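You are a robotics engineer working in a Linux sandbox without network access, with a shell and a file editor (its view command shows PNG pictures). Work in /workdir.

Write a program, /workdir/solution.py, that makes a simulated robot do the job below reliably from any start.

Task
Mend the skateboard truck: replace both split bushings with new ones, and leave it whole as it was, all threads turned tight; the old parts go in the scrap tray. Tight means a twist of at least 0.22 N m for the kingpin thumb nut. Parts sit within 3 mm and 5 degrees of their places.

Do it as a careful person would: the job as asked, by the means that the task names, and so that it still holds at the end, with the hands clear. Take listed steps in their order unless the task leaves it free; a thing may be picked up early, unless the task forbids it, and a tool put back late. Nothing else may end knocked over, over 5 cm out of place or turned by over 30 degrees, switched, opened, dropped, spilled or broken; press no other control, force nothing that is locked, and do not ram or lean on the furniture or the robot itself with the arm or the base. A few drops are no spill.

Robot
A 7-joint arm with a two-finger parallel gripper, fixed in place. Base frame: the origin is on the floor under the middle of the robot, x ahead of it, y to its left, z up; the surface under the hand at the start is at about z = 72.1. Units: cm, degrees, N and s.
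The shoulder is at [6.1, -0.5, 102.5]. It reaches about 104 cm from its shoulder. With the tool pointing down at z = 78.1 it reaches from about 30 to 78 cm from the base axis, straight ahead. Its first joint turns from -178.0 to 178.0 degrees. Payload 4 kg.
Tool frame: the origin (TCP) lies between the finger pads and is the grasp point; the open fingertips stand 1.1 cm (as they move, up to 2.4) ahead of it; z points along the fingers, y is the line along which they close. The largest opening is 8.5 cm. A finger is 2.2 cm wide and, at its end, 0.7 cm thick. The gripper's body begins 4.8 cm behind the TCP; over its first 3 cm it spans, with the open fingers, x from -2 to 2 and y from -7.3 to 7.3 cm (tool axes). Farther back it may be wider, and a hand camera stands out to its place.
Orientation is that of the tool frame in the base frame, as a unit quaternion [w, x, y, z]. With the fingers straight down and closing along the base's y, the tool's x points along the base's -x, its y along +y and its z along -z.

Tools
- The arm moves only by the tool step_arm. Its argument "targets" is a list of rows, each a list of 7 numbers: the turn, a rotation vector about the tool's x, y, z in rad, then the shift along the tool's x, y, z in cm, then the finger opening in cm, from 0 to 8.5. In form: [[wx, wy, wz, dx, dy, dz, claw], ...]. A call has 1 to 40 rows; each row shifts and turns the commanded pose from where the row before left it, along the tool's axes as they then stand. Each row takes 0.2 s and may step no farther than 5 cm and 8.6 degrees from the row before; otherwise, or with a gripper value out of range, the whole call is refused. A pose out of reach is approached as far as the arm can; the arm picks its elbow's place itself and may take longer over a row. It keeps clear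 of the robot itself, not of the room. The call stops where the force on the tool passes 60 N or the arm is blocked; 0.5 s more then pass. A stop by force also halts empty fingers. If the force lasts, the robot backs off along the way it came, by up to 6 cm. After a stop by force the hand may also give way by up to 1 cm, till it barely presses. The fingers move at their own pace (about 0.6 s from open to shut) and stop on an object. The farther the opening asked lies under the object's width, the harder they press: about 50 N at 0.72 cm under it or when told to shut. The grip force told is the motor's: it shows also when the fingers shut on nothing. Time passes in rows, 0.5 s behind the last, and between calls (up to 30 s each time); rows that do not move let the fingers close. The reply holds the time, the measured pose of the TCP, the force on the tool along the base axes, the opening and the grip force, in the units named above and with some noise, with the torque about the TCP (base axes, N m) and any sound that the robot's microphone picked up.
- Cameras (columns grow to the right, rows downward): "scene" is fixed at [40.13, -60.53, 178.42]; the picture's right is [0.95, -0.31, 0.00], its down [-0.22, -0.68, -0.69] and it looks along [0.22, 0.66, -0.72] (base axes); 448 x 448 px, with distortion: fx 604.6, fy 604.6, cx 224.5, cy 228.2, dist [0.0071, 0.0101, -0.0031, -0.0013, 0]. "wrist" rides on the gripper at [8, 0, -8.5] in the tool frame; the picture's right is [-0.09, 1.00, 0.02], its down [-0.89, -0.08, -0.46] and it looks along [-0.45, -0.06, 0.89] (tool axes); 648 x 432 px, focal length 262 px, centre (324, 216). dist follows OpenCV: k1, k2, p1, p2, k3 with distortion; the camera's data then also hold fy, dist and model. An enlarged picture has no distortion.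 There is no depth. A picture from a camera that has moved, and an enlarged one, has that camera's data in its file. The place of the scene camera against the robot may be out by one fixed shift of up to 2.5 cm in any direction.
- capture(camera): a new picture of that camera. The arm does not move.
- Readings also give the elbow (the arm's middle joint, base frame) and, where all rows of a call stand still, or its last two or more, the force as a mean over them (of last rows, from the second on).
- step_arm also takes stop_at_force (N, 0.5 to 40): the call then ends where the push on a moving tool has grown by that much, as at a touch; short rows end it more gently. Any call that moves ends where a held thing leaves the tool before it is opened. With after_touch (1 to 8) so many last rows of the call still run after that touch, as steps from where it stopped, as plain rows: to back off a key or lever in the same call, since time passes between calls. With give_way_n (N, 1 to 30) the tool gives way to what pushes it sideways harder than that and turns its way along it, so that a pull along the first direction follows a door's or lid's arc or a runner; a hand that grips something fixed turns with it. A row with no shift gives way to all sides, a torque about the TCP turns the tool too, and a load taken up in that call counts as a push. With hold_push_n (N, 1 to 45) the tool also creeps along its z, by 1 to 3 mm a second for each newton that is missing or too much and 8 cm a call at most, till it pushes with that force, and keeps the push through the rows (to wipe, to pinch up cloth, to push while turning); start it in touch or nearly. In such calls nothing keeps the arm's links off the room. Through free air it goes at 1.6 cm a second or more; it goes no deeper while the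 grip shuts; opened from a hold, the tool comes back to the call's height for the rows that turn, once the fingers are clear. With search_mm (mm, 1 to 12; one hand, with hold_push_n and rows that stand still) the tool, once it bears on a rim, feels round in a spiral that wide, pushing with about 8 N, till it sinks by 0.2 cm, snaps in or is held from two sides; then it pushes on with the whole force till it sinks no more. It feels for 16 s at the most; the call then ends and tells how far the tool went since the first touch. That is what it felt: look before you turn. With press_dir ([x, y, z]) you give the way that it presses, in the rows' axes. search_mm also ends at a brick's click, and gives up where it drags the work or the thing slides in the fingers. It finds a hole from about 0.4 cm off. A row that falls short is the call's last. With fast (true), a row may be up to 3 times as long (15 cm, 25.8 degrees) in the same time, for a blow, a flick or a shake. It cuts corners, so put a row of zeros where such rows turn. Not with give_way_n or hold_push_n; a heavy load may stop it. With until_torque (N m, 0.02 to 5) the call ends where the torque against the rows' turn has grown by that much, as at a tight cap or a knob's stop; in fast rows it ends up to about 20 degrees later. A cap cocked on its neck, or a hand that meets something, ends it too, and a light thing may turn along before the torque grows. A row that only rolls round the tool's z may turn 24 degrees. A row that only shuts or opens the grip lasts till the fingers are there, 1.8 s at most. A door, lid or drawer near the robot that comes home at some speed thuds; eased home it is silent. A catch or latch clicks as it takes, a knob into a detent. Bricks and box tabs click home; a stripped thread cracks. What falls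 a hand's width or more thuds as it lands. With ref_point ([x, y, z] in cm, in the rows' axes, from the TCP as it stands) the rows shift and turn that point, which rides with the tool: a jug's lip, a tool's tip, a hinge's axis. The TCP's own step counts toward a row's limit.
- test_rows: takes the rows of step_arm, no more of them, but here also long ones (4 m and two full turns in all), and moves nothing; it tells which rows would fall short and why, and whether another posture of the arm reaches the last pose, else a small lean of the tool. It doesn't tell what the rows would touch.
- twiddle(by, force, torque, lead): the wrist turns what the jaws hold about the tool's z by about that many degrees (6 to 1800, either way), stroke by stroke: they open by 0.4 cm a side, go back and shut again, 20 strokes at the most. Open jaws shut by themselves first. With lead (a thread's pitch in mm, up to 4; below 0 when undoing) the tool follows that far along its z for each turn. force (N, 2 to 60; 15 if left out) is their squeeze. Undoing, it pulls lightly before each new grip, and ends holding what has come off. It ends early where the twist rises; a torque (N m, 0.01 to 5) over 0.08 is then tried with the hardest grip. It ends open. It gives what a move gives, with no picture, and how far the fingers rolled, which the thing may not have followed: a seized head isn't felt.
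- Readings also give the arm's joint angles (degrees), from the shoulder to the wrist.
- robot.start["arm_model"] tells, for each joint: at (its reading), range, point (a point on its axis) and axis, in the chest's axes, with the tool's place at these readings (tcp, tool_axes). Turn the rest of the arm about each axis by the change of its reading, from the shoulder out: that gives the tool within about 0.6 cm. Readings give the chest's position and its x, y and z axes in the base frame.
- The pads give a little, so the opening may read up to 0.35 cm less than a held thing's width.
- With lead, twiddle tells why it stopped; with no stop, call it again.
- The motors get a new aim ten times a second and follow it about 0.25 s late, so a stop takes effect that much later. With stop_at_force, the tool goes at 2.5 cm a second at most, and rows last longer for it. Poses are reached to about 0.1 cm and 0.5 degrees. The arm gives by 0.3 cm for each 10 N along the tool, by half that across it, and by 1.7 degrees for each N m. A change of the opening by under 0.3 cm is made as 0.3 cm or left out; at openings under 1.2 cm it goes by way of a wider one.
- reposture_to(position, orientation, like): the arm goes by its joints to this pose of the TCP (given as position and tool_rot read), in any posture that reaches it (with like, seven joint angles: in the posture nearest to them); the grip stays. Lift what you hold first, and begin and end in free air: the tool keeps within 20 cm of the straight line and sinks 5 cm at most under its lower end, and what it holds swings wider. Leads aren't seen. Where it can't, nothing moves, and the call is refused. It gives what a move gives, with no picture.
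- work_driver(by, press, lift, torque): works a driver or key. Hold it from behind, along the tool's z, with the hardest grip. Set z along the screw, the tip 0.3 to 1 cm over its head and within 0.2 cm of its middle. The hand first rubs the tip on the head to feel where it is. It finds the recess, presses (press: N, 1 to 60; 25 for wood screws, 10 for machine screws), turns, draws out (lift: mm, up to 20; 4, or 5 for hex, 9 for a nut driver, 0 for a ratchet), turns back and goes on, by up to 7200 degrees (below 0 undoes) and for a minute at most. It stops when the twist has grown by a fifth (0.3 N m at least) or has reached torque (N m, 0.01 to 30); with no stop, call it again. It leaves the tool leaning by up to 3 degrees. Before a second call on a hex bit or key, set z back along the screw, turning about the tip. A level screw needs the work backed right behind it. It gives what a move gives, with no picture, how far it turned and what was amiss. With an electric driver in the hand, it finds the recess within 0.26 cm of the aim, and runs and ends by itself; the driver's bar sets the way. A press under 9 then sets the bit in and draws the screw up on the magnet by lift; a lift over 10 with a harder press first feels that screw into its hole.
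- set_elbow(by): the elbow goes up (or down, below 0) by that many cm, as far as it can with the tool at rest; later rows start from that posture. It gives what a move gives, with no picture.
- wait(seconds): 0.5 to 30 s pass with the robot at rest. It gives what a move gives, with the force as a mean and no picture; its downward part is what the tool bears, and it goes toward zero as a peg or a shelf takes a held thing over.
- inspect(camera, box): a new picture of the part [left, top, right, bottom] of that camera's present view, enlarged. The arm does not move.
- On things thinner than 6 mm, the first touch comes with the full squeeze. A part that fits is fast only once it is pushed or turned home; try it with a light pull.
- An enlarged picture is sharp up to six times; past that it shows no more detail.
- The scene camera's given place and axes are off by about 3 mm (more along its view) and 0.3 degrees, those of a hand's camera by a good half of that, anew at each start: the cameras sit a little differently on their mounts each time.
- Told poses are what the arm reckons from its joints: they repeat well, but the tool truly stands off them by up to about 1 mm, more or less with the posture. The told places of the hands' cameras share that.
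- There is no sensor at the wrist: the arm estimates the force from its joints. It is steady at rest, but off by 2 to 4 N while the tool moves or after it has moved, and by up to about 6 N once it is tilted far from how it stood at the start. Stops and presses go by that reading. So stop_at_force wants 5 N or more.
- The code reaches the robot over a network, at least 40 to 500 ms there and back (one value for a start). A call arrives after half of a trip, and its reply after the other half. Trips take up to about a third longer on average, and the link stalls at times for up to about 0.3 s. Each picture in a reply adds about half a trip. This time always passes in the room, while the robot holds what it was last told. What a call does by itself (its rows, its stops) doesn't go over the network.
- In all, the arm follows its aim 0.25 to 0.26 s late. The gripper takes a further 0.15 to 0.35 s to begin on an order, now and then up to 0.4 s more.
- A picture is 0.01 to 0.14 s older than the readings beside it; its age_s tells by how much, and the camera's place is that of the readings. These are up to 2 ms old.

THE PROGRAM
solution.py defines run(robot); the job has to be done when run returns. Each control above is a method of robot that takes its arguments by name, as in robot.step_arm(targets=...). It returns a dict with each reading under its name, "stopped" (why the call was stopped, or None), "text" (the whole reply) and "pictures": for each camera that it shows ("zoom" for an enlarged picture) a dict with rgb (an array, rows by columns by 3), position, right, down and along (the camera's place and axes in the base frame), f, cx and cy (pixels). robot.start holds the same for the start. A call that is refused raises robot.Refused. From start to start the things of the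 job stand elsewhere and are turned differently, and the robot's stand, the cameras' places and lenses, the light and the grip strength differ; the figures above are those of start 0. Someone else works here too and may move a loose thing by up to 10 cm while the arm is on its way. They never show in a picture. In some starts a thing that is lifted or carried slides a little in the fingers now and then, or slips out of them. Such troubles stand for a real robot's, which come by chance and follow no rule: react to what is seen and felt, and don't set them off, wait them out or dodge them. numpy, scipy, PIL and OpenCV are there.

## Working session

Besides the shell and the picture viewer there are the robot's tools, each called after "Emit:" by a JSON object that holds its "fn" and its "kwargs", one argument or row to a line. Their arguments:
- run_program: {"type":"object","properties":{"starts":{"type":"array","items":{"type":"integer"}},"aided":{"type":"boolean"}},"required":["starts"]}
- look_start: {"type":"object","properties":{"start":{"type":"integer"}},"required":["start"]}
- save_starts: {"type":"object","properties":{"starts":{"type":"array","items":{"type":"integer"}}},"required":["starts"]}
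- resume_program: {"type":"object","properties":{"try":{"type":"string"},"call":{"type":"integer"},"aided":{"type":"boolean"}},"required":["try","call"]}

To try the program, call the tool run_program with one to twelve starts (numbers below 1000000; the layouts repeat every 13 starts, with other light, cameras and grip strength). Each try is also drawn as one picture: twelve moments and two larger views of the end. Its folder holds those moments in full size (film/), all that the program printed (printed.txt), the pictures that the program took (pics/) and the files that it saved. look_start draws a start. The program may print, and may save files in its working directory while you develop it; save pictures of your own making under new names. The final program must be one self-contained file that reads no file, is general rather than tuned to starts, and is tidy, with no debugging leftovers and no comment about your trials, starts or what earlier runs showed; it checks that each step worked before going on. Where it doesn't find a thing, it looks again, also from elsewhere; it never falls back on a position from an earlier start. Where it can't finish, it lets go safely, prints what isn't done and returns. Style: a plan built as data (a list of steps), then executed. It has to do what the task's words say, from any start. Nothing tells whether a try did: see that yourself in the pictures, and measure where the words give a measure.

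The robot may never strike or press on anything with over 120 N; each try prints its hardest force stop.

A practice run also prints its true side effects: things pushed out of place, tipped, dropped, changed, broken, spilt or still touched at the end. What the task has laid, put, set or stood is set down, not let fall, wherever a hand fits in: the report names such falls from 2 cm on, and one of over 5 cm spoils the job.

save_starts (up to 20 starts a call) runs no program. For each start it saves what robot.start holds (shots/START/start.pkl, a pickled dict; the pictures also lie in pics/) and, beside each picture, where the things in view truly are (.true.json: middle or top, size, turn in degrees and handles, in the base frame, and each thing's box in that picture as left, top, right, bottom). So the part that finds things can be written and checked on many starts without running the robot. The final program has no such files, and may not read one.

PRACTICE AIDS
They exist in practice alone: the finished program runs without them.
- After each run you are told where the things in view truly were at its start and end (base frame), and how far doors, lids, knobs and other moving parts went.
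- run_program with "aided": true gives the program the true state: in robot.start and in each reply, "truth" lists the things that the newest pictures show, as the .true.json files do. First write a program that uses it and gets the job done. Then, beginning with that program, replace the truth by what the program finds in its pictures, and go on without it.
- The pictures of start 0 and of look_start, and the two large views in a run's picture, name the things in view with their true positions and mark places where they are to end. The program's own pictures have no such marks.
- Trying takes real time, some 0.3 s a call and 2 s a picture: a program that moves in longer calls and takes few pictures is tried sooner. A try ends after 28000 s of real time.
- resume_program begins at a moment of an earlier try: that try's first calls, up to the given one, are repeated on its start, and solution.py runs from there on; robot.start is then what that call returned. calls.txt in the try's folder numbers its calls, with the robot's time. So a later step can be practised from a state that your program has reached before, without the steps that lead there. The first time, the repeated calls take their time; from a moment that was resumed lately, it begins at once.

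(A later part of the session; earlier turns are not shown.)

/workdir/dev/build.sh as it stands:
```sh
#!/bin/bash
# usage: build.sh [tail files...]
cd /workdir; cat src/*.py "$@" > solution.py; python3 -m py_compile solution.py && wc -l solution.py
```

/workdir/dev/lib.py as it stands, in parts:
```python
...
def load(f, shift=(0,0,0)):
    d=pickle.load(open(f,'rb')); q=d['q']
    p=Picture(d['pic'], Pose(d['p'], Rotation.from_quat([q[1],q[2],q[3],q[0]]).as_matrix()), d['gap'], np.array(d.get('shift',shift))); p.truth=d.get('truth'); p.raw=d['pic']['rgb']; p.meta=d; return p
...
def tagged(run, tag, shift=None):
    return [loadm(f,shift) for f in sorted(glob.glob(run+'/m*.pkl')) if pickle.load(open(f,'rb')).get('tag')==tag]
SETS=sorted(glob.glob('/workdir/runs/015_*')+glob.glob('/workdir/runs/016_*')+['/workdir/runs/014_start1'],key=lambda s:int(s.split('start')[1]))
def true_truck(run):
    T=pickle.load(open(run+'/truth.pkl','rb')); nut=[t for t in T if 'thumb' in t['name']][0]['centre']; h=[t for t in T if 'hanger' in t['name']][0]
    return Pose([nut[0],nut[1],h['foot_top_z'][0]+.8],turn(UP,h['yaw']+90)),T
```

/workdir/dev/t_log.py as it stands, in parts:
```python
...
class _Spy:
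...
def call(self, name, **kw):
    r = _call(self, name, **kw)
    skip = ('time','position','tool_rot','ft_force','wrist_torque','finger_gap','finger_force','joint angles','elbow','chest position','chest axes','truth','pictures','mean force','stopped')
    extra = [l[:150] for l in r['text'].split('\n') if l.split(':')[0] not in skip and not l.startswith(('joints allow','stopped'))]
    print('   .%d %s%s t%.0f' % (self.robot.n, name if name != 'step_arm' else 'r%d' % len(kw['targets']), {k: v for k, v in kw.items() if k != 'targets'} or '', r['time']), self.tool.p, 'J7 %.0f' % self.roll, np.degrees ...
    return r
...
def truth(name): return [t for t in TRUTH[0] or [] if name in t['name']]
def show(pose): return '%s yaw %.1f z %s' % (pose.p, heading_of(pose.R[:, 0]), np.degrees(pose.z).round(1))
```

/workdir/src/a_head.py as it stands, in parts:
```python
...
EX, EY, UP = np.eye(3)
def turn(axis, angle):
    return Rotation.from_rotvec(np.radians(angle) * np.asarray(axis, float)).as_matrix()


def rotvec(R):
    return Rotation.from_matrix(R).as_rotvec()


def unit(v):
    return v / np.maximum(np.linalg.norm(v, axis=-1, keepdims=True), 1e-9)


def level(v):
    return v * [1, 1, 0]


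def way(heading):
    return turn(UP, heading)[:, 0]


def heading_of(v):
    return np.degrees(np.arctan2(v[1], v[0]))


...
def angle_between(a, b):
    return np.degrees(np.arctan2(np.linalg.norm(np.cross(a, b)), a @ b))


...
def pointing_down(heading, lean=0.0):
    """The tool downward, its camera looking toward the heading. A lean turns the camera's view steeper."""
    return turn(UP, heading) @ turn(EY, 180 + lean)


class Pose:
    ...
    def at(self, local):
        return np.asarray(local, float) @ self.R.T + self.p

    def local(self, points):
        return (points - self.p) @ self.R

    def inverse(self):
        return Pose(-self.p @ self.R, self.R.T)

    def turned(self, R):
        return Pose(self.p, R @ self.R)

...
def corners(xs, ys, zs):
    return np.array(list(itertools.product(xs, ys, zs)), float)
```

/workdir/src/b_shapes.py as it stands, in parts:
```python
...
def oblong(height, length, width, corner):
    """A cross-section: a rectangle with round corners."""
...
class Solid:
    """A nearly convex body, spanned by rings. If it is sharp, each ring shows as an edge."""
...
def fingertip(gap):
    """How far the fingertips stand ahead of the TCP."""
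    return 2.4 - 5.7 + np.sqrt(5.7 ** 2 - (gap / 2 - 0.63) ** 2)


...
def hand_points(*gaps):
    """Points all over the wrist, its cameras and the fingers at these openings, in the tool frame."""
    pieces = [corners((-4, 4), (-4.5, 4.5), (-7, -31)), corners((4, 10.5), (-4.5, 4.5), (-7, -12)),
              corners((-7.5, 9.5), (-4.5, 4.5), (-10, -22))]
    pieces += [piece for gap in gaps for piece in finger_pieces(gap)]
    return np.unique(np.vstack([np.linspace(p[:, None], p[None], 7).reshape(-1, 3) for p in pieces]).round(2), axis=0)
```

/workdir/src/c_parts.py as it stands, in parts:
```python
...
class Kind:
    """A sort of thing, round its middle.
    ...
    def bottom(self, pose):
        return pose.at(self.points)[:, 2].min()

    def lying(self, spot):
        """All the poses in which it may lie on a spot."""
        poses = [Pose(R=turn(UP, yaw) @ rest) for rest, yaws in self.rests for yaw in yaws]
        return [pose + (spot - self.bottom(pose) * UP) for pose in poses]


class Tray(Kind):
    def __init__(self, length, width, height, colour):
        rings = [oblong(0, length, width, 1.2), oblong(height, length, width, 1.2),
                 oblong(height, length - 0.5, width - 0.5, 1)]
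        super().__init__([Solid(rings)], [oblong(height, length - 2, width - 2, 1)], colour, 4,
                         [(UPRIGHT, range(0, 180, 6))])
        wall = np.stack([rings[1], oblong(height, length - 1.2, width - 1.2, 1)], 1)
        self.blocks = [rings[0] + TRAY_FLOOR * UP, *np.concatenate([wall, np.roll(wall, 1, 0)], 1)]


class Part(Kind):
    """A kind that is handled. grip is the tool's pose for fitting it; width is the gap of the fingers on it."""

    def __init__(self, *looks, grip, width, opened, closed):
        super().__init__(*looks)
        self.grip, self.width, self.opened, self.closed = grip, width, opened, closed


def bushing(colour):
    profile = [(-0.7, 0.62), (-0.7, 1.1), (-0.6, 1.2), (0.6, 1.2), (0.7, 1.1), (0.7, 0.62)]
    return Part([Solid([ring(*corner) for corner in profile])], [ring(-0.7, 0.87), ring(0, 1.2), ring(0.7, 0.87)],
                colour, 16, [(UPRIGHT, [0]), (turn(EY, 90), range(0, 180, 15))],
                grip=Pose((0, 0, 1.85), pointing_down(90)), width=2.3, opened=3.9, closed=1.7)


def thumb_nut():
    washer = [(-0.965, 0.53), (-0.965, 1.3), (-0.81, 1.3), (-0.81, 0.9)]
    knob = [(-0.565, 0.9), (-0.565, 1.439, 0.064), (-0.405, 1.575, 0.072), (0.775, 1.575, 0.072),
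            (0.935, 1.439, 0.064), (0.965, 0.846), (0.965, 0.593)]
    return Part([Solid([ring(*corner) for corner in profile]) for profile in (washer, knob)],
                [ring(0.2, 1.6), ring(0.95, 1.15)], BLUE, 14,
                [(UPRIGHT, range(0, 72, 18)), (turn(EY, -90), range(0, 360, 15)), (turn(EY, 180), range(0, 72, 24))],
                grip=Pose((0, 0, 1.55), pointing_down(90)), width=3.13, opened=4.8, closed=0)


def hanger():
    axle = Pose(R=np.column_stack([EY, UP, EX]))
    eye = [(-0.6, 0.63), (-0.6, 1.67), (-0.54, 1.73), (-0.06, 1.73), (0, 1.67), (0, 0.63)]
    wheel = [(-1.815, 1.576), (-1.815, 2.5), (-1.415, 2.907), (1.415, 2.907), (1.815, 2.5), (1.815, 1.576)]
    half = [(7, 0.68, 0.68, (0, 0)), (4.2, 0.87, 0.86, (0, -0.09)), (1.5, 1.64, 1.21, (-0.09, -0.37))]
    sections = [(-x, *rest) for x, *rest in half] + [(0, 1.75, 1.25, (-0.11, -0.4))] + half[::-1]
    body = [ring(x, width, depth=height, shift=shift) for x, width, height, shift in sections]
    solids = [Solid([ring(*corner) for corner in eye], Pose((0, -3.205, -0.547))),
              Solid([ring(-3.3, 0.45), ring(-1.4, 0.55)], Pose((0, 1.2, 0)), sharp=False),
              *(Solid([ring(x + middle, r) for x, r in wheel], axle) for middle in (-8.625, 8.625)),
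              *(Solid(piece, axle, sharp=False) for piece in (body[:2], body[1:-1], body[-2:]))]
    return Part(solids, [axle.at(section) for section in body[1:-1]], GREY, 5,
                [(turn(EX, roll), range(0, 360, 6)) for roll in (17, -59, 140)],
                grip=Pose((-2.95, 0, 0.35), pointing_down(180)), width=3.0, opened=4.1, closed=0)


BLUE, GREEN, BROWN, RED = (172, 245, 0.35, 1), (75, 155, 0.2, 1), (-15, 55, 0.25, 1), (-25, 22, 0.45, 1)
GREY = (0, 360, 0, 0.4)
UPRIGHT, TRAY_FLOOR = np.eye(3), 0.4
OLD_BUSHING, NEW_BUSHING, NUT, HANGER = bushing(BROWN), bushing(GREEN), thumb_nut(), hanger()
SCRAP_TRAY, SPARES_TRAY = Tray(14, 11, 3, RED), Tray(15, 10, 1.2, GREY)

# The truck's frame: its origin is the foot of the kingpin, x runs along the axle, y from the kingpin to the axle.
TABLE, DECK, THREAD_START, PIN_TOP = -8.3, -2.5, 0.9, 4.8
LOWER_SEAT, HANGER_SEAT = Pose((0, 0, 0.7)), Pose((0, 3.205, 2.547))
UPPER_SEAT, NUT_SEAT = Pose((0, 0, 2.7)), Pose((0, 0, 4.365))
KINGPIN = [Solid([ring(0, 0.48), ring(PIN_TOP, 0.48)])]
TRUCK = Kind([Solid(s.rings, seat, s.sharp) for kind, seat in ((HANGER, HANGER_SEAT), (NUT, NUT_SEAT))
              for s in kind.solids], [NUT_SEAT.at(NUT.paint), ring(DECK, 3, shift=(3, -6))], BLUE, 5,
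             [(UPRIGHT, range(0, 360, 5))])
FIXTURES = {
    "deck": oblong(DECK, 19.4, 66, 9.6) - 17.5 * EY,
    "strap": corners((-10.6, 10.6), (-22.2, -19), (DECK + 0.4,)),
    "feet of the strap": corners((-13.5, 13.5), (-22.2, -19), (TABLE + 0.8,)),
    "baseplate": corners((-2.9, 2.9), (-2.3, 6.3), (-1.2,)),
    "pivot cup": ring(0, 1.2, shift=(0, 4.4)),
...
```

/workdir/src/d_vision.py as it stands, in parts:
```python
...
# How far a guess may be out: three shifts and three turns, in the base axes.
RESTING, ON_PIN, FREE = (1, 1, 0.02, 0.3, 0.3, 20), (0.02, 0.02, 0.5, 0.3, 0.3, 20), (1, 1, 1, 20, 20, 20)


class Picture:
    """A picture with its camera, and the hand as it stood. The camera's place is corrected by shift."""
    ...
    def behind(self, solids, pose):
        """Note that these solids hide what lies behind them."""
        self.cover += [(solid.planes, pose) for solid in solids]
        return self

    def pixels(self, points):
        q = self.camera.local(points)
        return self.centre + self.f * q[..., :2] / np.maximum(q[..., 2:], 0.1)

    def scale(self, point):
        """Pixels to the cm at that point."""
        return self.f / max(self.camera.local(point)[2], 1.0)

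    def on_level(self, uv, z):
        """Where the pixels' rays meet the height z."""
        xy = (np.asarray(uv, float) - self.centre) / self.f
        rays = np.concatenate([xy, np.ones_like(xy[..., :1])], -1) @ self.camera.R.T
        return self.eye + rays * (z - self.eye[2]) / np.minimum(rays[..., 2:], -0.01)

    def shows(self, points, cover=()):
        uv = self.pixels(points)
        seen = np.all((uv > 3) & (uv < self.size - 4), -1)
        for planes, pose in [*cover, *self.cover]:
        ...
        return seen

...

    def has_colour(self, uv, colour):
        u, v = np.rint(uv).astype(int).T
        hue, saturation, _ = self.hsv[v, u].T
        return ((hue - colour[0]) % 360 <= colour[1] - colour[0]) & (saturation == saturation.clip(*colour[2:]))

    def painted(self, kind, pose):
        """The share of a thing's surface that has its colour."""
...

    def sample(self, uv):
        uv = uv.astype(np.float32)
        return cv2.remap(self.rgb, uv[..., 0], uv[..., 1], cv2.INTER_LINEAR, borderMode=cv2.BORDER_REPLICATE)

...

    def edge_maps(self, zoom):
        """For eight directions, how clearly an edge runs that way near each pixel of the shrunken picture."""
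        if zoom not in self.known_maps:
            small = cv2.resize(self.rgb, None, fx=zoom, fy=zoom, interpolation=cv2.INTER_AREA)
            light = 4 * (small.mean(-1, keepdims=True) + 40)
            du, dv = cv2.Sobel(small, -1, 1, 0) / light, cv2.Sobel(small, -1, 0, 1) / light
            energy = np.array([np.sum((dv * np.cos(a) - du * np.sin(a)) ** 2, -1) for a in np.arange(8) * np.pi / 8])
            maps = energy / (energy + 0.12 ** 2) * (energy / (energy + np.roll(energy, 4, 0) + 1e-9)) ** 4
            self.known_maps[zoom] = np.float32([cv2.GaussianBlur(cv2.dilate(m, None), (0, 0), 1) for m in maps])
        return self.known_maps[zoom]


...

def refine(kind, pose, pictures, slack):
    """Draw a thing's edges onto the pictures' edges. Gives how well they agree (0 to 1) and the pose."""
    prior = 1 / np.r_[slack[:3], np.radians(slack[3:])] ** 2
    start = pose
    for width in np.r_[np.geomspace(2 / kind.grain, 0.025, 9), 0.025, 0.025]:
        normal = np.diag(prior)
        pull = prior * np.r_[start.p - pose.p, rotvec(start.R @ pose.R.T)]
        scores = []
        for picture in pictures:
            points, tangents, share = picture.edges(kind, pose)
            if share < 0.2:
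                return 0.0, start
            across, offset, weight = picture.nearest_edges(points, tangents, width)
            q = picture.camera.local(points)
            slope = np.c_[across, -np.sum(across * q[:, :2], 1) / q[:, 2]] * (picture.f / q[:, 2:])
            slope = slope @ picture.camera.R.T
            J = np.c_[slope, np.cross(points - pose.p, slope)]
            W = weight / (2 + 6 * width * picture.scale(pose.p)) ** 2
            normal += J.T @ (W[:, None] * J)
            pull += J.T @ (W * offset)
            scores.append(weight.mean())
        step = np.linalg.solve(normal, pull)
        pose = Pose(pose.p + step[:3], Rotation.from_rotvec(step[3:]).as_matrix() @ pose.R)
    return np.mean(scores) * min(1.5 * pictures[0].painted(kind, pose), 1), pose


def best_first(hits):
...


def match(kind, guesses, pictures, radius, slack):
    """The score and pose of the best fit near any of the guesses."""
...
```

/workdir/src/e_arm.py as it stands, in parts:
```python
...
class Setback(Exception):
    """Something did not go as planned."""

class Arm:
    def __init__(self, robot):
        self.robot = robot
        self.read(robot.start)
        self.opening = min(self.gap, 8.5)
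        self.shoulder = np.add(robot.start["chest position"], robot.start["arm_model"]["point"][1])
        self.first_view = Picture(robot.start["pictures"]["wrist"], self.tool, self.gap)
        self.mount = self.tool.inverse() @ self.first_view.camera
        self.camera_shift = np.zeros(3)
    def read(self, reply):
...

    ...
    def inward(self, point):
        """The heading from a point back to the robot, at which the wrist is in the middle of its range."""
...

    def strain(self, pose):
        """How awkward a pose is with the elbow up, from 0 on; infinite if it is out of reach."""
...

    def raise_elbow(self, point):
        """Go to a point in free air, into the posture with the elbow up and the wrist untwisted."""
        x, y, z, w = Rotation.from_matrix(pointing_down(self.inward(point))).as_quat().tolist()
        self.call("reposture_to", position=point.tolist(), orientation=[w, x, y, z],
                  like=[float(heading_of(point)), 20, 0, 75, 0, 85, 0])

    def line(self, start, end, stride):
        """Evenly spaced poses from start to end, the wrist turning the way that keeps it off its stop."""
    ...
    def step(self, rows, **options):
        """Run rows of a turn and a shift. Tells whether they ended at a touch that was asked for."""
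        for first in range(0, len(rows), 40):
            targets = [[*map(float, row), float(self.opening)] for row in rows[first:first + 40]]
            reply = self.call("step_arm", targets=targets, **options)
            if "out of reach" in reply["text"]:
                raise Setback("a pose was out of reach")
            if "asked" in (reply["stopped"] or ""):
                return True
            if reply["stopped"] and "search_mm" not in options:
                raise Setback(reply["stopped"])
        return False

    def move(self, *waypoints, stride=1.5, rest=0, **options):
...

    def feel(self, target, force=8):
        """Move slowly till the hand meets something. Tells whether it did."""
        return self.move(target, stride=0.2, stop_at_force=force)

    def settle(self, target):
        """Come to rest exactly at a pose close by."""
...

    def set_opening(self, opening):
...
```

View /tmp/a.png

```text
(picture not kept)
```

```bash
cd /workdir && cat > /tmp/m.py <<'E'
import sys; sys.path.insert(0,'/workdir/dev')
from lib import *
shifts={}
for r in SETS:
    tr,TT=true_truck(r); top=pickle.load(open(r+'/touch.pkl','rb'))
    pics=[tagged(r,'nut%d'%k)[0] for k in range(4)]
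    A=[];b=[];sc=[];A2=[];b2=[]
    z=top-.965
    for p in pics:
        s,q=match(NUT,[Pose([*tr.p[:2],z],turn(UP,y)) for y in range(0,72,18)],[p],.8,(1,1,1,.3,.3,20)); sc.append(s)
        ray=unit(q.p+.9*UP-p.eye); M=np.eye(3)-np.outer(ray,ray)
        A.append(M@np.c_[p.tool.R,-EX,-EY]); b.append(M@(z*UP-q.p))
        A2.append(np.c_[p.tool.R,-EX,-EY]); b2.append(z*UP-q.p)
    x=np.linalg.lstsq(np.vstack(A),np.hstack(b),rcond=None)[0]; res=np.vstack(A)@x-np.hstack(b)
    x2=np.linalg.lstsq(np.vstack(A2),np.hstack(b2),rcond=None)[0]; res2=np.vstack(A2)@x2-np.hstack(b2)
    shifts[r]=x2
    ws=[tagged(r,'truck%d'%k,x2[:3])[0] for k in range(3)]
    t0=Pose([*x2[3:],top-5.33],tr.R)
    hs=[refine(HANGER,t0@HANGER_SEAT,[w.behind(NUT.solids,t0@NUT_SEAT)],(1,1,1,.1,.1,20)) for w in ws]
    sp=tagged(r,'spare',x2[:3])[0]; c=sp.meta['point']; s,q=match(NEW_BUSHING,[Pose(c)],[sp],.5,FREE)
    br=[ (p.behind(NUT.solids,t0@NUT_SEAT).painted(OLD_BUSHING,t0@UPPER_SEAT),p.painted(NEW_BUSHING,t0@UPPER_SEAT)) for p in tagged(r,'side',x2[:3])+tagged(r,'nut0',x2[:3])]
    print(r[-7:],np.round(sc,2),x[:3],x[3:]-tr.p[:2],'%.3f'%abs(res).max(),'| sz',x2[:3]-x[:3],'%.3f'%abs(res2).max(),'| spare',q.p-c,np.round(br,2).ravel())
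    print('      ',' '.join('%.2f %s %.1f'%(s,(t0.inverse()@h@HANGER_SEAT.inverse()).p,heading_of((t0.inverse()@h).R[:,0])) for s,h in hs),'z-true %.2f'%(t0.p[2]-tr.p[2]))
pickle.dump(shifts,open('/workdir/data/shifts.pkl','wb'))
def tray(L,W,h,t,c,c0,rim): 
    return Kind([Solid([oblong(0,L-2*t,W-2*t,c0),oblong(h,L,W,c),oblong(h,L-2*rim,W-2*rim,c-rim)])],[np.zeros((1,3))],GREY,4,[])
for name,d,K in (('scrap',dict(L=14,W=11,h=3,t=.3,c=1.2,c0=1.1,rim=.25),SCRAP_TRAY),('spares',dict(L=15,W=10,h=1.2,t=.2,c=1.2,c0=1.1,rim=.25),SPARES_TRAY)):
    obs=[]
    for r in SETS[::2]:
        tr,TT=true_truck(r); p=tagged(r,'trays' if name=='scrap' else 'survey',shifts[r][:3])[0]
        t=[t for t in p.truth+TT if name in t['name']]
        if not t: continue
        t=t[0]; c=np.array(t.get('centre',t.get('top'))); c[2]=tr.p[2]+TABLE
        obs.append((match(K,K.lying(c),[p],1,RESTING)[1],p))
    f=lambda d:np.mean([refine(Kind(tray(**d).solids,[K.paint],K.colour,8,[]),q,[p],RESTING)[0] for q,p in obs])
    best=f(d)
    for st in (.2,.1):
        for k in d:
            for sg in (1,-1):
                e=dict(d,**{k:round(d[k]+sg*st,2)}); s=f(e) if e['rim']>.04 else 0
                if s>best: best,d=s,e; break
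    print(name,d,best)
E
OMP_NUM_THREADS=1 python3 /tmp/m.py
```

```text
_start0 [0.94 0.93 0.86 0.9 ] [0.022 0.024 0.128] [ 0.078 -0.016] 0.014 | sz [ 0.056  0.005 -0.109] 0.045 | spare [0.029 0.019 0.074] [0.93 0.   0.89 0.  ]
       0.69 [ 0.037  0.015 -0.029] -0.2 0.70 [-0.002  0.04  -0.01 ] -0.3 0.73 [-0.003  0.032  0.009] -0.3 z-true -0.02
_start1 [0.91 0.93 0.85 0.91] [ 0.118 -0.17   0.204] [0.012 0.001] 0.012 | sz [ 0.024 -0.001 -0.047] 0.027 | spare [-0.016 -0.036  0.053] [0.9  0.   0.95 0.  ]
       0.66 [-0.039  0.041 -0.291] 0.2 0.69 [ 0.002  0.003 -0.223] 0.3 0.67 [-0.01   0.029 -0.242] 0.4 z-true 0.21
_start2 [0.93 0.91 0.88 0.9 ] [ 0.174 -0.105  0.081] [ 0.039 -0.019] 0.014 | sz [ 0.014 -0.    -0.022] 0.022 | spare [ 0.002 -0.031 -0.014] [0.9 0.  0.9 0. ]
       0.69 [-0.017  0.031 -0.022] -0.6 0.76 [-0.002  0.005  0.016] -0.6 0.74 [-0.008  0.013 -0.023] -0.5 z-true -0.11
_start3 [0.93 0.92 0.86 0.87] [0.074 0.125 0.162] [ 0.02  -0.059] 0.012 | sz [ 0.004  0.001 -0.004] 0.013 | spare [ 0.036 -0.078  0.027] [0.97 0.   1.   0.  ]
       0.68 [-0.01   0.018 -0.097] 0.0 0.72 [ 0.006  0.011 -0.099] -0.0 0.71 [-0.007  0.008 -0.093] 0.1 z-true 0.03
_start4 [0.93 0.93 0.87 0.93] [ 0.092 -0.135 -0.252] [-0.006  0.019] 0.007 | sz [ 0.026  0.003 -0.057] 0.033 | spare [ 0.061 -0.014  0.068] [0.93 0.   0.8  0.  ]
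       0.70 [ 0.018  0.042 -0.252] -0.3 0.73 [-0.012  0.035 -0.258] -0.4 0.73 [-0.003  0.01  -0.278] -0.4 z-true 0.24
_start5 [0.93 0.91 0.82 0.88] [ 0.141 -0.156  0.022] [-0.008 -0.02 ] 0.015 | sz [ 0.019  0.003 -0.028] 0.041 | spare [ 0.018 -0.03  -0.084] [0.93 0.   0.95 0.  ]
       0.62 [-0.003  0.013 -0.027] 0.5 0.67 [ 0.007  0.023 -0.023] 0.4 0.69 [-0.016  0.027  0.02 ] 0.5 z-true -0.17
_start6 [0.95 0.94 0.87 0.89] [ 0.244  0.03  -0.316] [-0.062 -0.023] 0.003 | sz [ 0.028  0.005 -0.055] 0.025 | spare [-0.064 -0.021  0.001] [0.86 0.   0.78 0.  ]
       0.71 [-0.024  0.025 -0.018] -0.1 0.71 [-0.012  0.009 -0.005] -0.1 0.74 [-0.011  0.01  -0.023] -0.0 z-true -0.10
_start7 [0.93 0.92 0.86 0.92] [ 0.226 -0.084 -0.163] [ 0.02  -0.016] 0.019 | sz [ 0.012  0.001 -0.019] 0.020 | spare [0.074 0.023 0.013] [0.97 0.   1.   0.  ]
       0.68 [-0.04   0.028 -0.235] -0.3 0.71 [-0.018  0.015 -0.214] -0.4 0.71 [ 0.018  0.007 -0.215] -0.4 z-true 0.13
_start8 [0.94 0.93 0.87 0.88] [ 0.181 -0.052 -0.325] [ 0.062 -0.063] 0.030 | sz [ 0.023  0.002 -0.042] 0.028 | spare [ 0.043 -0.039  0.008] [1. 0. 1. 0.]
       0.75 [ 0.003  0.011 -0.087] 0.5 0.76 [-0.013  0.041 -0.077] 0.3 0.73 [-0.017 -0.001 -0.053] 0.4 z-true -0.03
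_start9 [0.93 0.92 0.86 0.9 ] [ 0.085 -0.045  0.148] [-0.002 -0.116] 0.017 | sz [ 0.041  0.001 -0.071] 0.036 | spare [ 0.005 -0.071  0.042] [1. 0. 1. 0.]
       0.70 [-0.019  0.054 -0.006] 0.2 0.74 [-0.014  0.02   0.008] 0.1 0.73 [-0.019  0.019 -0.011] 0.3 z-true -0.05
start10 [0.92 0.94 0.85 0.85] [-0.073  0.023 -0.204] [-0.015  0.038] 0.023 | sz [ 0.029  0.001 -0.056] 0.023 | spare [ 0.003 -0.013 -0.032] [0.93 0.   0.81 0.  ]
       0.65 [ 0.013  0.042 -0.242] 0.4 0.70 [ 0.     0.029 -0.212] 0.2 0.70 [-0.009  0.006 -0.241] 0.3 z-true 0.13
start11 [0.92 0.91 0.85 0.91] [ 0.105 -0.062 -0.203] [0.035 0.014] 0.018 | sz [ 0.031  0.005 -0.064] 0.032 | spare [ 0.044 -0.029 -0.011] [0.9 0.  1.  0. ]
       0.69 [-0.041  0.053 -0.266] 0.1 0.70 [-0.024 -0.011 -0.243] 0.2 0.75 [ 0.001  0.007 -0.312] 0.3 z-true 0.16
start12 [0.94 0.93 0.87 0.92] [ 0.177 -0.154 -0.221] [-0.022 -0.016] 0.015 | sz [-0.005  0.001  0.017] 0.017 | spare [-0.009 -0.032  0.003] [0.93 0.   0.65 0.  ]
       0.73 [ 0.01   0.006 -0.008] 0.3 0.72 [ 0.002  0.041 -0.013] 0.2 0.74 [-0.001  0.012  0.003] 0.3 z-true -0.08
scrap {'L': 14, 'W': 11, 'h': 2.9, 't': 0.1, 'c': 1.0, 'c0': 0.8, 'rim': 0.25} 0.740163
spares {'L': 15.1, 'W': 10.1, 'h': 1.3, 't': 0.5, 'c': 1.3, 'c0': 1.2, 'rim': 0.05} 0.8306863
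```

```bash
cd /workdir && python3 - <<'E'
s=open('src/c_parts.py').read()
s=s.replace('''    def __init__(self, length, width, height, colour):
        rings = [oblong(0, length, width, 1.2), oblong(height, length, width, 1.2),
                 oblong(height, length - 0.5, width - 0.5, 1)]''','''    def __init__(self, length, width, height, taper, colour):
        rings = [oblong(0, length - taper, width - taper, 1), oblong(height, length, width, 1.1),
                 oblong(height, length - 0.5, width - 0.5, 0.9)]''')
s=s.replace("Tray(14, 11, 3, RED), Tray(15, 10, 1.2, GREY)","Tray(14, 11, 2.95, 0.3, RED), Tray(15, 10, 1.2, 0.7, GREY)")
s=s.replace("[rings[0] + TRAY_FLOOR * UP, *np","[oblong(TRAY_FLOOR, length, width, 1), *np")
s=s.replace("TABLE, DECK, THREAD_START, PIN_TOP = -8.3,","TABLE, DECK, THREAD_START, PIN_TOP = -8.23,")
s=s.replace('''    """A kind that is handled. grip is the tool's pose for fitting it; width is the gap of the fingers on it."""

    def __init__(self, *looks, grip, width, opened, closed):
        super().__init__(*looks)
        self.grip, self.width, self.opened, self.closed = grip, width, opened, closed
''','''    """A kind that goes on the kingpin.

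    bore is the foot of its hole; twins are the turns that leave it alike; grip is the tool's pose for fitting it,
    which may also be turned by the yaws; width is the fingers' gap on it; opened and closed are openings to ask for.
    """

    def __init__(self, *looks, bore, twins, grip, yaws, width, opened, closed):
        super().__init__(*looks)
        self.bore, self.twins, self.grip = np.array(bore), np.array(twins), grip
        self.width, self.opened, self.closed = width, opened, closed
        self.grips = [Pose(R=turn(UP, yaw) @ turn(EX, lean)) @ grip for yaw in yaws for lean in range(0, 360, 15)]

    def regarded(self, grip):
        """The same grip on that twin of the part on which it is most like the grip for fitting."""
        return Pose(R=self.twins[np.einsum("nij,jk,ik->n", self.twins, grip.R, self.grip.R).argmax()]) @ grip

    def suits_fitting(self, grip):
        amiss = self.grip.inverse() @ self.regarded(grip)
        return np.degrees(np.linalg.norm(rotvec(amiss.R))) < 10
''')
s=s.replace('''                grip=Pose((0, 0, 1.85), pointing_down(90)), width=2.3, opened=3.9, closed=1.7)''','''                bore=(0, 0, -0.7), twins=SPINS + [turn(EX, 180) @ spin for spin in SPINS],
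                grip=Pose((0, 0, 1.85), pointing_down(90)), yaws=range(0, 360, 15), width=2.3, opened=3.9, closed=1.7)''')
s=s.replace('''                grip=Pose((0, 0, 1.55), pointing_down(90)), width=3.13, opened=4.8, closed=0)''','''                bore=(0, 0, -0.965), twins=SPINS,
                grip=Pose((0, 0, 1.55), pointing_down(90)), yaws=range(0, 360, 15), width=3.13, opened=4.8, closed=0)''')
s=s.replace('''                grip=Pose((-2.95, 0, 0.35), pointing_down(180)), width=3.0, opened=4.1, closed=0)''','''                bore=(0, -3.205, -1.147), twins=[UPRIGHT],
                grip=Pose((-2.95, 0, 0.35), pointing_down(180)), yaws=(0, 180), width=2.9, opened=4.1, closed=0)''')
s=s.replace("UPRIGHT, TRAY_FLOOR = np.eye(3), 0.4","UPRIGHT, SPINS, TRAY_FLOOR = np.eye(3), [turn(UP, yaw) for yaw in range(0, 360, 3)], 0.4")
open('src/c_parts.py','w').write(s)

s=open('src/d_vision.py').read()
a=s.index("    def has_colour("); b=s.index("    def sample(")
s=s[:a]+'''    def mask(self, colour):
        hue, saturation = self.hsv[..., 0], self.hsv[..., 1]
        return ((hue - colour[0]) % 360 <= colour[1] - colour[0]) & (saturation == saturation.clip(*colour[2:]))

    def bleach(self, points):
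        """Take the colour out of the patch that these points span."""
        cv2.fillConvexPoly(self.hsv, cv2.convexHull(np.rint(self.pixels(points)).astype(np.int32)), (0, 0, 0))

    def paint_pixels(self, kind, pose):
        points = pose.at(kind.paint)
        return self.pixels(points[self.shows(points, [(solid.planes, pose) for solid in kind.solids])])

    def painted(self, kind, pose):
        """The share of a thing's surface that has its colour."""
        u, v = np.rint(self.paint_pixels(kind, pose)).astype(int).T
        return self.mask(kind.colour)[v, u].sum() / max(len(u), 5)

'''+s[b:]
a=s.index("    def edge_maps("); b=s.index("def refine(")
s=s[:a]+'''    def maps(self, zoom, colour):
        """Of the shrunken picture: how clearly an edge runs in each of eight directions, and where the colour is."""
        if (zoom, colour) not in self.known_maps:
            small, mask = (cv2.resize(np.float32(image), None, fx=zoom, fy=zoom, interpolation=cv2.INTER_AREA)
                           for image in (self.rgb, self.mask(colour)))
            light = 4 * (small.mean(-1, keepdims=True) + 40)
            du, dv = cv2.Sobel(small, -1, 1, 0) / light, cv2.Sobel(small, -1, 0, 1) / light
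            energy = np.array([np.sum((dv * np.cos(a) - du * np.sin(a)) ** 2, -1) for a in np.arange(8) * np.pi / 8])
            edges = energy / (energy + 0.12 ** 2) * (energy / (energy + np.roll(energy, 4, 0) + 1e-9)) ** 4
            edges = [cv2.GaussianBlur(cv2.dilate(edge, None), (0, 0), 1) for edge in edges]
            self.known_maps[zoom, colour] = np.pad(np.float32([*edges, mask]), [(0, 0), (BORDER,) * 2, (BORDER,) * 2])
        return self.known_maps[zoom, colour]


def slide(kind, pose, picture, radius):
    """Slide a thing level, by up to radius, to where it matches the picture best. Gives the score and the pose."""
    points, tangents, share = picture.edges(kind, pose)
    if share < 0.2:
        return 0.0, pose
    zoom = min(2 ** (round(2 * np.log2(kind.grain / picture.scale(pose.p))) / 2), 1)
    reach = min(int(radius * zoom * picture.scale(pose.p)), BORDER - 1)
    windows = sliding_window_view(picture.maps(zoom, kind.colour), (2 * reach + 1,) * 2, (1, 2))

    def mean_window(layers, pixels):
        u, v = ((pixels + 0.5) * zoom).astype(int).T + BORDER - reach
        return windows[layers, v, u].sum(0) / max(len(u), 5)

    points, tangents = (part[::len(points) // 200 + 1] for part in (points, tangents))
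    uv = picture.pixels(points)
    directions = np.rint(heading_of((picture.pixels(points + 0.01 * tangents) - uv).T) / 22.5).astype(int) % 8
    scores = mean_window(directions, uv) * np.minimum(1.5 * mean_window(8, picture.paint_pixels(kind, pose)), 1)
    shift = (np.array(np.unravel_index(scores.argmax(), scores.shape)[::-1]) - reach) / zoom
    middle = points.mean(0)
    return scores.max(), pose + (picture.on_level(picture.pixels(middle) + shift, middle[2]) - middle)


'''+s[b:]
s=s.replace('''RESTING, ON_PIN, FREE = (1, 1, 0.02, 0.3, 0.3, 20), (0.02, 0.02, 0.5, 0.3, 0.3, 20), (1, 1, 1, 20, 20, 20)
''','''NEAR, FREE = (1, 1, 0.15, 6, 6, 20), (1, 1, 1, 20, 20, 20)
LEVEL, ON_PIN = (1, 1, 1, 0.05, 0.05, 20), (0.005, 0.005, 0.5, 0.3, 0.3, 20)
SURE = 0.5  # the score from which a match is believed
BORDER = 80  # pixels round the maps, for sliding over their rim
''')
open('src/d_vision.py','w').write(s)
s=open('src/e_arm.py').read()
s=s.replace('''    def raise_elbow(''','''    def vantage(self, point, distance, aside=0.0):
        """A pose in reach from which the camera looks down on a point, or on a place aside from it."""
        heading = self.inward(point)
        for lean in (25, 15, 35, 5, 45, -5, -15):
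            R = pointing_down(heading, lean)
            pose = Pose(point + aside * way(heading + 90) - R @ self.mount.at((0, 0, distance)), R)
            if self.strain(pose) < np.inf:
                return pose
        return None

    def raise_elbow(''')
s=s.replace('''class Arm:''','''def ensure(condition, trouble):
    if not condition:
        raise Setback(trouble)


class Arm:''')
s=s.replace('''            if "out of reach" in reply["text"]:
                raise Setback("a pose was out of reach")
''','''            ensure("out of reach" not in reply["text"], "a pose was out of reach")
''').replace('''            if reply["stopped"] and "search_mm" not in options:
                raise Setback(reply["stopped"])
''','''            ensure(not reply["stopped"] or "search_mm" in options, reply["stopped"])
''').replace('''    def feel(self, target, force=8):''','''    def feel(self, target, force=8, stride=0.2):''').replace("self.move(target, stride=0.2, stop_at_force=force)","self.move(target, stride=stride, stop_at_force=force)")
open('src/e_arm.py','w').write(s)
E
cat > src/f_bench.py <<'E'


# ---------------------------------------------------------------- the bench, and finding things on it

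ROUGH_TABLE_HEIGHT = 72.0


class Relief:
    """The heights of the bench on a grid in the truck's frame, each block widened by a margin."""

    CELL, COUNT = 0.2, 700

    def __init__(self, truck, blocks, margin):
        self.truck = truck
        grid = np.full((self.COUNT, self.COUNT), truck.p[2] + TABLE, np.float32)
        for block in sorted(blocks, key=lambda block: block[:, 2].max()):
            cv2.fillConvexPoly(grid, cv2.convexHull(self.cells(block)), float(block[:, 2].max()))
        size = 2 * round(margin / self.CELL) + 1
        self.grid = cv2.dilate(grid, cv2.getStructuringElement(cv2.MORPH_ELLIPSE, (size, size)))

    def cells(self, points):
        cells = np.rint(self.truck.local(points)[..., :2] / self.CELL + self.COUNT / 2)
        return cells.clip(0, self.COUNT - 1).astype(np.int32)

    def height(self, points):
        x, y = self.cells(points).T
        return self.grid[y, x]

    def clearance(self, points):
        return np.min(points[:, 2] - self.height(points))


class Thing:
    """pose is where it was last seen; seat is its place on the truck, if it has one."""

    def __init__(self, kind, seat=None):
        self.kind, self.seat, self.pose = kind, seat, None


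class Bench:
    """Where the things are, how they are found, and how the hand gets about among them."""

    def __init__(self, robot):
        self.arm = Arm(robot)
        self.things = {
            "nut": Thing(NUT, NUT_SEAT), "hanger": Thing(HANGER, HANGER_SEAT),
            "old upper": Thing(OLD_BUSHING, UPPER_SEAT), "old lower": Thing(OLD_BUSHING, LOWER_SEAT),
            "new upper": Thing(NEW_BUSHING, UPPER_SEAT), "new lower": Thing(NEW_BUSHING, LOWER_SEAT),
            "scrap tray": Thing(SCRAP_TRAY), "spares tray": Thing(SPARES_TRAY),
        }
        self.truck, self.table = None, ROUGH_TABLE_HEIGHT
        self.held, self.grip = None, None

    def others(self, thing):
        return [other for other in self.things.values() if other.pose and other not in (thing, self.held)]

    def held_pose(self):
        return self.arm.tool @ self.grip.inverse()

    def bore(self, thing):
        """The foot of a part's hole, in the truck's frame."""
        return self.truck.local(thing.pose.at(thing.kind.bore))

    def rise(self, thing):
        """How far a part stands above its seat."""
        return self.bore(thing)[2] - thing.seat.at(thing.kind.bore)[2]

    def on_pin(self, thing):
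        return bool(thing.seat) and np.hypot(*self.bore(thing)[:2]) < 0.5 and self.bore(thing)[2] < PIN_TOP + 0.2

    def relief(self, margin, without=None):
        blocks = [self.truck.at(block) for block in FIXTURES.values()]
        blocks += [other.pose.at(block) for other in self.others(without) for block in other.kind.blocks]
        return Relief(self.truck, blocks, margin)

    def travel(self, target, opening=8.5):
        """Go to a pose over the relief: well above it with an empty hand, low and slowly with a part."""
        arm = self.arm
        if self.held:
            points = np.vstack([hand_points(arm.gap), self.grip.local(self.held.kind.points)])
            stride, height = 1.5, 1 + 0.1 * self.held.kind.radius
        else:
            arm.opening = opening
            points, stride, height = hand_points(arm.gap, opening), 3, 2
        path = [arm.tool] + arm.line(arm.tool, target, 0.7 * stride)
        if self.truck:
            relief = self.relief(stride)
            heights = np.array([pose.p[2] for pose in path])
            lowest = heights + height - [relief.clearance(pose.at(points)) for pose in path]
            if self.held:
                heights[1:-1] = self.table
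            lowest = np.maximum(lowest, heights if self.held else heights.clip(self.table + 10))
            index = np.arange(len(path))
            heights = np.max(lowest - 0.7 * stride * np.abs(index[:, None] - index), 1)
            path = [Pose((*pose.p[:2], z), pose.R) for pose, z in zip(path, heights)]
        arm.move(*path, stride=stride, rest=2)
        if path[-1].p[2] > target.p[2] + 0.05:
            ensure(not arm.feel(target, 12, stride=0.5), "something was in the hand's way")

    def look(self, thing, point=None, radius=None):
        """A picture in which to look for a thing, with what is known to hide it or to look like it."""
        picture = self.arm.look(point, radius)
        if self.truck:
            picture.behind(KINGPIN, self.truck)
        if self.held not in (None, thing):
            picture.behind(self.held.kind.solids, self.held_pose())
        for other in self.others(thing):
            if other.kind is thing.kind and not (point is not None and self.on_pin(other)):
                picture.bleach(other.pose.at(other.kind.points))
        return picture

    def glimpse(self, thing, guesses=None):
        """Look for a thing close to where it is thought to be. Tells whether it is there."""
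        kind, radius, slack = thing.kind, 1.5, NEAR
        picture = self.look(thing, thing.pose.p, kind.radius + 1.5)
        if not guesses and kind is not HANGER and self.on_pin(thing):
            rises = np.arange(0, PIN_TOP + 0.1 - thing.seat.at(kind.bore)[2], 0.15)
            guesses = [guess + rise * UP for guess in kind.turned(self.truck @ thing.seat) for rise in rises]
            radius, slack = 0, ON_PIN
        score, pose = match(kind, guesses or kind.turned(thing.pose), [picture], radius, slack)
        if score > SURE:
            thing.pose = pose
        return score > SURE

    def sightings(self, thing, point):
        """Look down round a point. Yields the poses in which two views agree that they show the thing."""
        kind, arm = thing.kind, self.arm
        distance = 28 + kind.radius
        if not arm.vantage(point, distance):
            return
        self.travel(arm.vantage(point, distance))
        first = self.look(thing)
        for guess in self.likely_places(kind, first, point):
            views = [arm.vantage(guess.p, distance - 8, aside) for aside in (-6, 6)]
            if not all(views):
                continue
            pictures = []
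            for view in sorted(views, key=lambda view: np.linalg.norm(view.p - first.tool.p)):
                self.travel(view)
                pictures.insert(0, self.look(thing, guess.p, kind.radius + 2.5))
            ray = unit(guess.p - first.eye)
            guess = best_first(slide(kind, guess + depth * ray, pictures[0], 0.3)
                               for depth in np.arange(-3, 3.1, 0.5))[0][1]
            guesses = [Pose(guess.p, pose.R) for pose in kind.lying(point)]
            score, pose = match(kind, guesses, pictures, 0.5, FREE)
            if score > SURE:
                yield pose

    def likely_places(self, kind, picture, point):
        """The few poses round a point, on the table or the deck, that look most like a thing of that kind."""
        cell = 10 if kind.radius > 5 else 6
        steps = np.arange(cell / 2 - 15, 15, cell)
        spots = Pose(point, turn(UP, self.arm.inward(point))).at(corners(steps, steps, (0,)))
        relief = self.truck and self.relief(0, without=self.sought)
        if kind is TRUCK:
            spots += (kind.bottom(Pose()) - TABLE) * UP
        elif isinstance(kind, Part):
            on_deck = np.abs(self.truck.local(spots)[:, :2] - (0, -5)) < np.add((10, 21), cell / 2)
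            spots = np.vstack([spots, spots[on_deck.all(1)] + (DECK - TABLE) * UP])
        places = []
        for score, pose in best_first(slide(kind, guess, picture, 0.6 * cell)
                                      for spot in spots for guess in kind.lying(spot)):
            if score < 0.35 or len(places) == 3:
                break
            buried = relief and kind is not HANGER and relief.height(pose.p) > pose.p[2] + 5.5
            if not buried and all(angle_between(pose.p - picture.eye, p.p - picture.eye) > 4 for p in places):
                places.append(pose)
        return places

    def find(self, thing):
        """Look for a thing where it was last, and then farther and farther round there."""
        self.sought = thing
        last = thing.pose.p if thing.pose else self.truck.at((8 if thing.kind is SCRAP_TRAY else -9, 24, 0))
        if thing.pose and thing.seat and np.hypot(*self.bore(thing)[:2]) < 3:
            thing.pose = self.truck @ thing.seat
            self.travel(self.hover(thing, thing.pose @ thing.kind.grip), thing.kind.opened)
            if self.glimpse(thing):
                return
        around = [(0, 0), (-7, 0), (0, 18), (-20, 0), (0, -18), (18, 0), (-20, 22), (-20, -22), (18, 22), (0, 40)]
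        for offset in around:
            for pose in self.sightings(thing, level(last + self.truck.R[:, :2] @ offset) + self.table * UP):
                thing.pose = pose
                return
        raise Setback("it is nowhere to be seen")

    def hover(self, thing, grasp):
        """The pose from which the open fingers go straight down to a grasp."""
        top = self.truck.p[2] + PIN_TOP if self.on_pin(thing) else -np.inf
        top = max(top, thing.pose.p[2] + 1.2)
        return grasp + (top + 3.2 - grasp.p[2]) * grasp.z / grasp.z[2]

    def find_truck(self, _):
        """Find the truck whose bushings are brown. The scene camera tells roughly where the board ends."""
        arm = self.arm
        scene = Picture(arm.robot.capture(camera="scene")["pictures"]["scene"], arm.tool, arm.gap)
        blue = cv2.erode(np.uint8(scene.mask(BLUE)), None)
        deck = scene.on_level(np.argwhere(blue)[:, ::-1], self.table + DECK - TABLE)
        deck = deck[np.abs(np.hypot(deck[:, 0], deck[:, 1]) - 68) < 27]
        bearing = np.percentile(heading_of(deck.T), 98) - 9 if len(deck) > 100 else 0.0
        arm.raise_elbow(48 * way(bearing) + (self.table + 38) * UP)
        for offset in (0, -20, 20, -40, 40, 10, -10):
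            for pose in self.sightings(Thing(TRUCK), 68 * way(bearing + offset) + self.table * UP):
                truck = Pose(pose.p, turn(UP, heading_of(pose.R[:, 0])))
                point = truck.at(UPPER_SEAT.p)
                side = np.sign(way(arm.inward(point) - 90) @ truck.R[:, 1])
                self.travel(arm.vantage(point, 24, 12 * side) or arm.tool)
                picture = arm.look(point, 4).behind(TRUCK.solids, truck)
                if picture.painted(OLD_BUSHING, truck @ UPPER_SEAT) > picture.painted(NEW_BUSHING, truck @ UPPER_SEAT):
                    self.place_truck(truck)
                    return
        raise Setback("no truck with split bushings is to be seen")

    def place_truck(self, truck):
        self.truck, self.table = truck, truck.p[2] + TABLE
        for thing in self.things.values():
            if thing.seat and thing.kind is not NEW_BUSHING:
                thing.pose = truck @ thing.seat

    def measure_truck(self, nut):
        """See the nut from three sides and touch its top. That tells where it is and how far the camera is out."""
        arm, yaw = self.arm, heading_of(self.truck.R[:, 0])
        axes, places = [], []
        for heading in (yaw + 270, yaw + 180, yaw + 90):
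            self.travel(Pose(nut.pose.p + 5.7 * UP, pointing_down(heading)), NUT.opened)
            score, pose = match(NUT, NUT.turned(nut.pose), [self.look(nut, nut.pose.p, 3)], 1, LEVEL)
            ensure(score > SURE, "the nut is not where the truck seemed to be")
            axes.append(np.c_[-arm.tool.R, EX, EY])
            places.append(pose.p)
        arm.set_opening(0.5)
        ensure(arm.feel(Pose(places[-1] + 2.3 * UP, arm.tool.R), 7), "the nut's top was not felt")
        height = arm.tool.p[2] - fingertip(arm.gap) - NUT.points[:, 2].max()
        *shift, x, y = np.linalg.lstsq(np.vstack(axes), np.hstack(places - height * UP), rcond=None)[0]
        ensure(np.linalg.norm(arm.camera_shift + shift) < 1, "sight and touch of the nut disagree")
        arm.camera_shift += shift
        self.travel(Pose((x, y, height + 6.5), pointing_down(yaw + 90)), NUT.opened)
        picture = arm.look().behind(NUT.solids, Pose((x, y, height)))
        score, pose = match(HANGER, [self.truck @ HANGER_SEAT], [picture], 1, LEVEL)
        truck = pose @ HANGER_SEAT.inverse()
        ensure(score > SURE and np.hypot(*(truck.p[:2] - (x, y))) < 0.3, "the hanger does not match the nut")
        top = min(truck.p[2], height - NUT_SEAT.p[2])
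        self.place_truck(Pose((x, y, top), turn(UP, heading_of(truck.R[:, 0]))))
E
cat > src/g_job.py <<'E'


# ---------------------------------------------------------------- handling the parts

PITCH_MM, TIGHT_NM = 1.5, 0.45


def cheapest_first(options):
    return [option[1:] for option in sorted(options, key=lambda option: option[0]) if option[0] < np.inf]


class Job(Bench):
    tight = False

    def best_grasp(self, thing):
        """The tool's pose for taking a part: as it is fitted if that can be, else so that it can be set upright."""
        kind = thing.kind
        if kind is not HANGER and self.on_pin(thing):
            rise = max(self.rise(thing), 0.65 if kind is NUT else 0)
            return self.truck @ thing.seat @ kind.grip + rise * UP
        options = []
        for grip in kind.grips:
            grasp = thing.pose @ grip
            lean = angle_between(grasp.z, -UP)
            if lean < 50:
                cost = self.arm.strain(grasp) + lean / 30
                if kind is not OLD_BUSHING and not kind.suits_fitting(grip):
                    cost += 4 + angle_between(kind.regarded(grip).z, -UP) / 10
                options += [(cost + 4 * back + 0.6 / margin, grasp + -back * grasp.z, margin)
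                            for back in (0, 0.1, 0.2, 0.35, 0.5) for margin in (0.2, 0.6, 1.2)]
        reliefs = {margin: self.relief(margin, without=thing) for margin in (0.2, 0.6, 1.2)}
        hand = hand_points(kind.width, kind.opened)
        for grasp, margin in cheapest_first(options):
            if reliefs[margin].clearance(grasp.at(hand)) > 0.1 and self.arm.strain(self.hover(thing, grasp)) < np.inf:
                return grasp
        raise Setback("the hand cannot get at it")

    def straddle(self, thing):
        """Bring the open fingers round a part, after a last look at it."""
        for _ in range(4):
            planned = thing.pose
            grasp = self.best_grasp(thing)
            self.travel(self.hover(thing, grasp), thing.kind.opened)
            if not self.glimpse(thing):
                self.take_stock(thing)
            elif np.linalg.norm(thing.pose.p - planned.p) < 0.6 or self.on_pin(thing):
                if thing.kind is HANGER or self.on_pin(thing):
                    grasp = self.best_grasp(thing)
                else:
                    grasp += level(thing.pose.p - planned.p)
                if np.abs(grasp.R - self.arm.tool.R).max() < 0.15:
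                    self.arm.settle(self.hover(thing, grasp))
                    if self.arm.feel(grasp, 10):
                        ensure(np.linalg.norm(self.arm.tool.p - grasp.p) < 0.3, "the fingers met something")
                        grasp = self.arm.tool + 0.3 * UP
                    self.arm.settle(grasp)
                    return
        raise Setback("it does not lie still")

    def twiddle(self, nut, by, **options):
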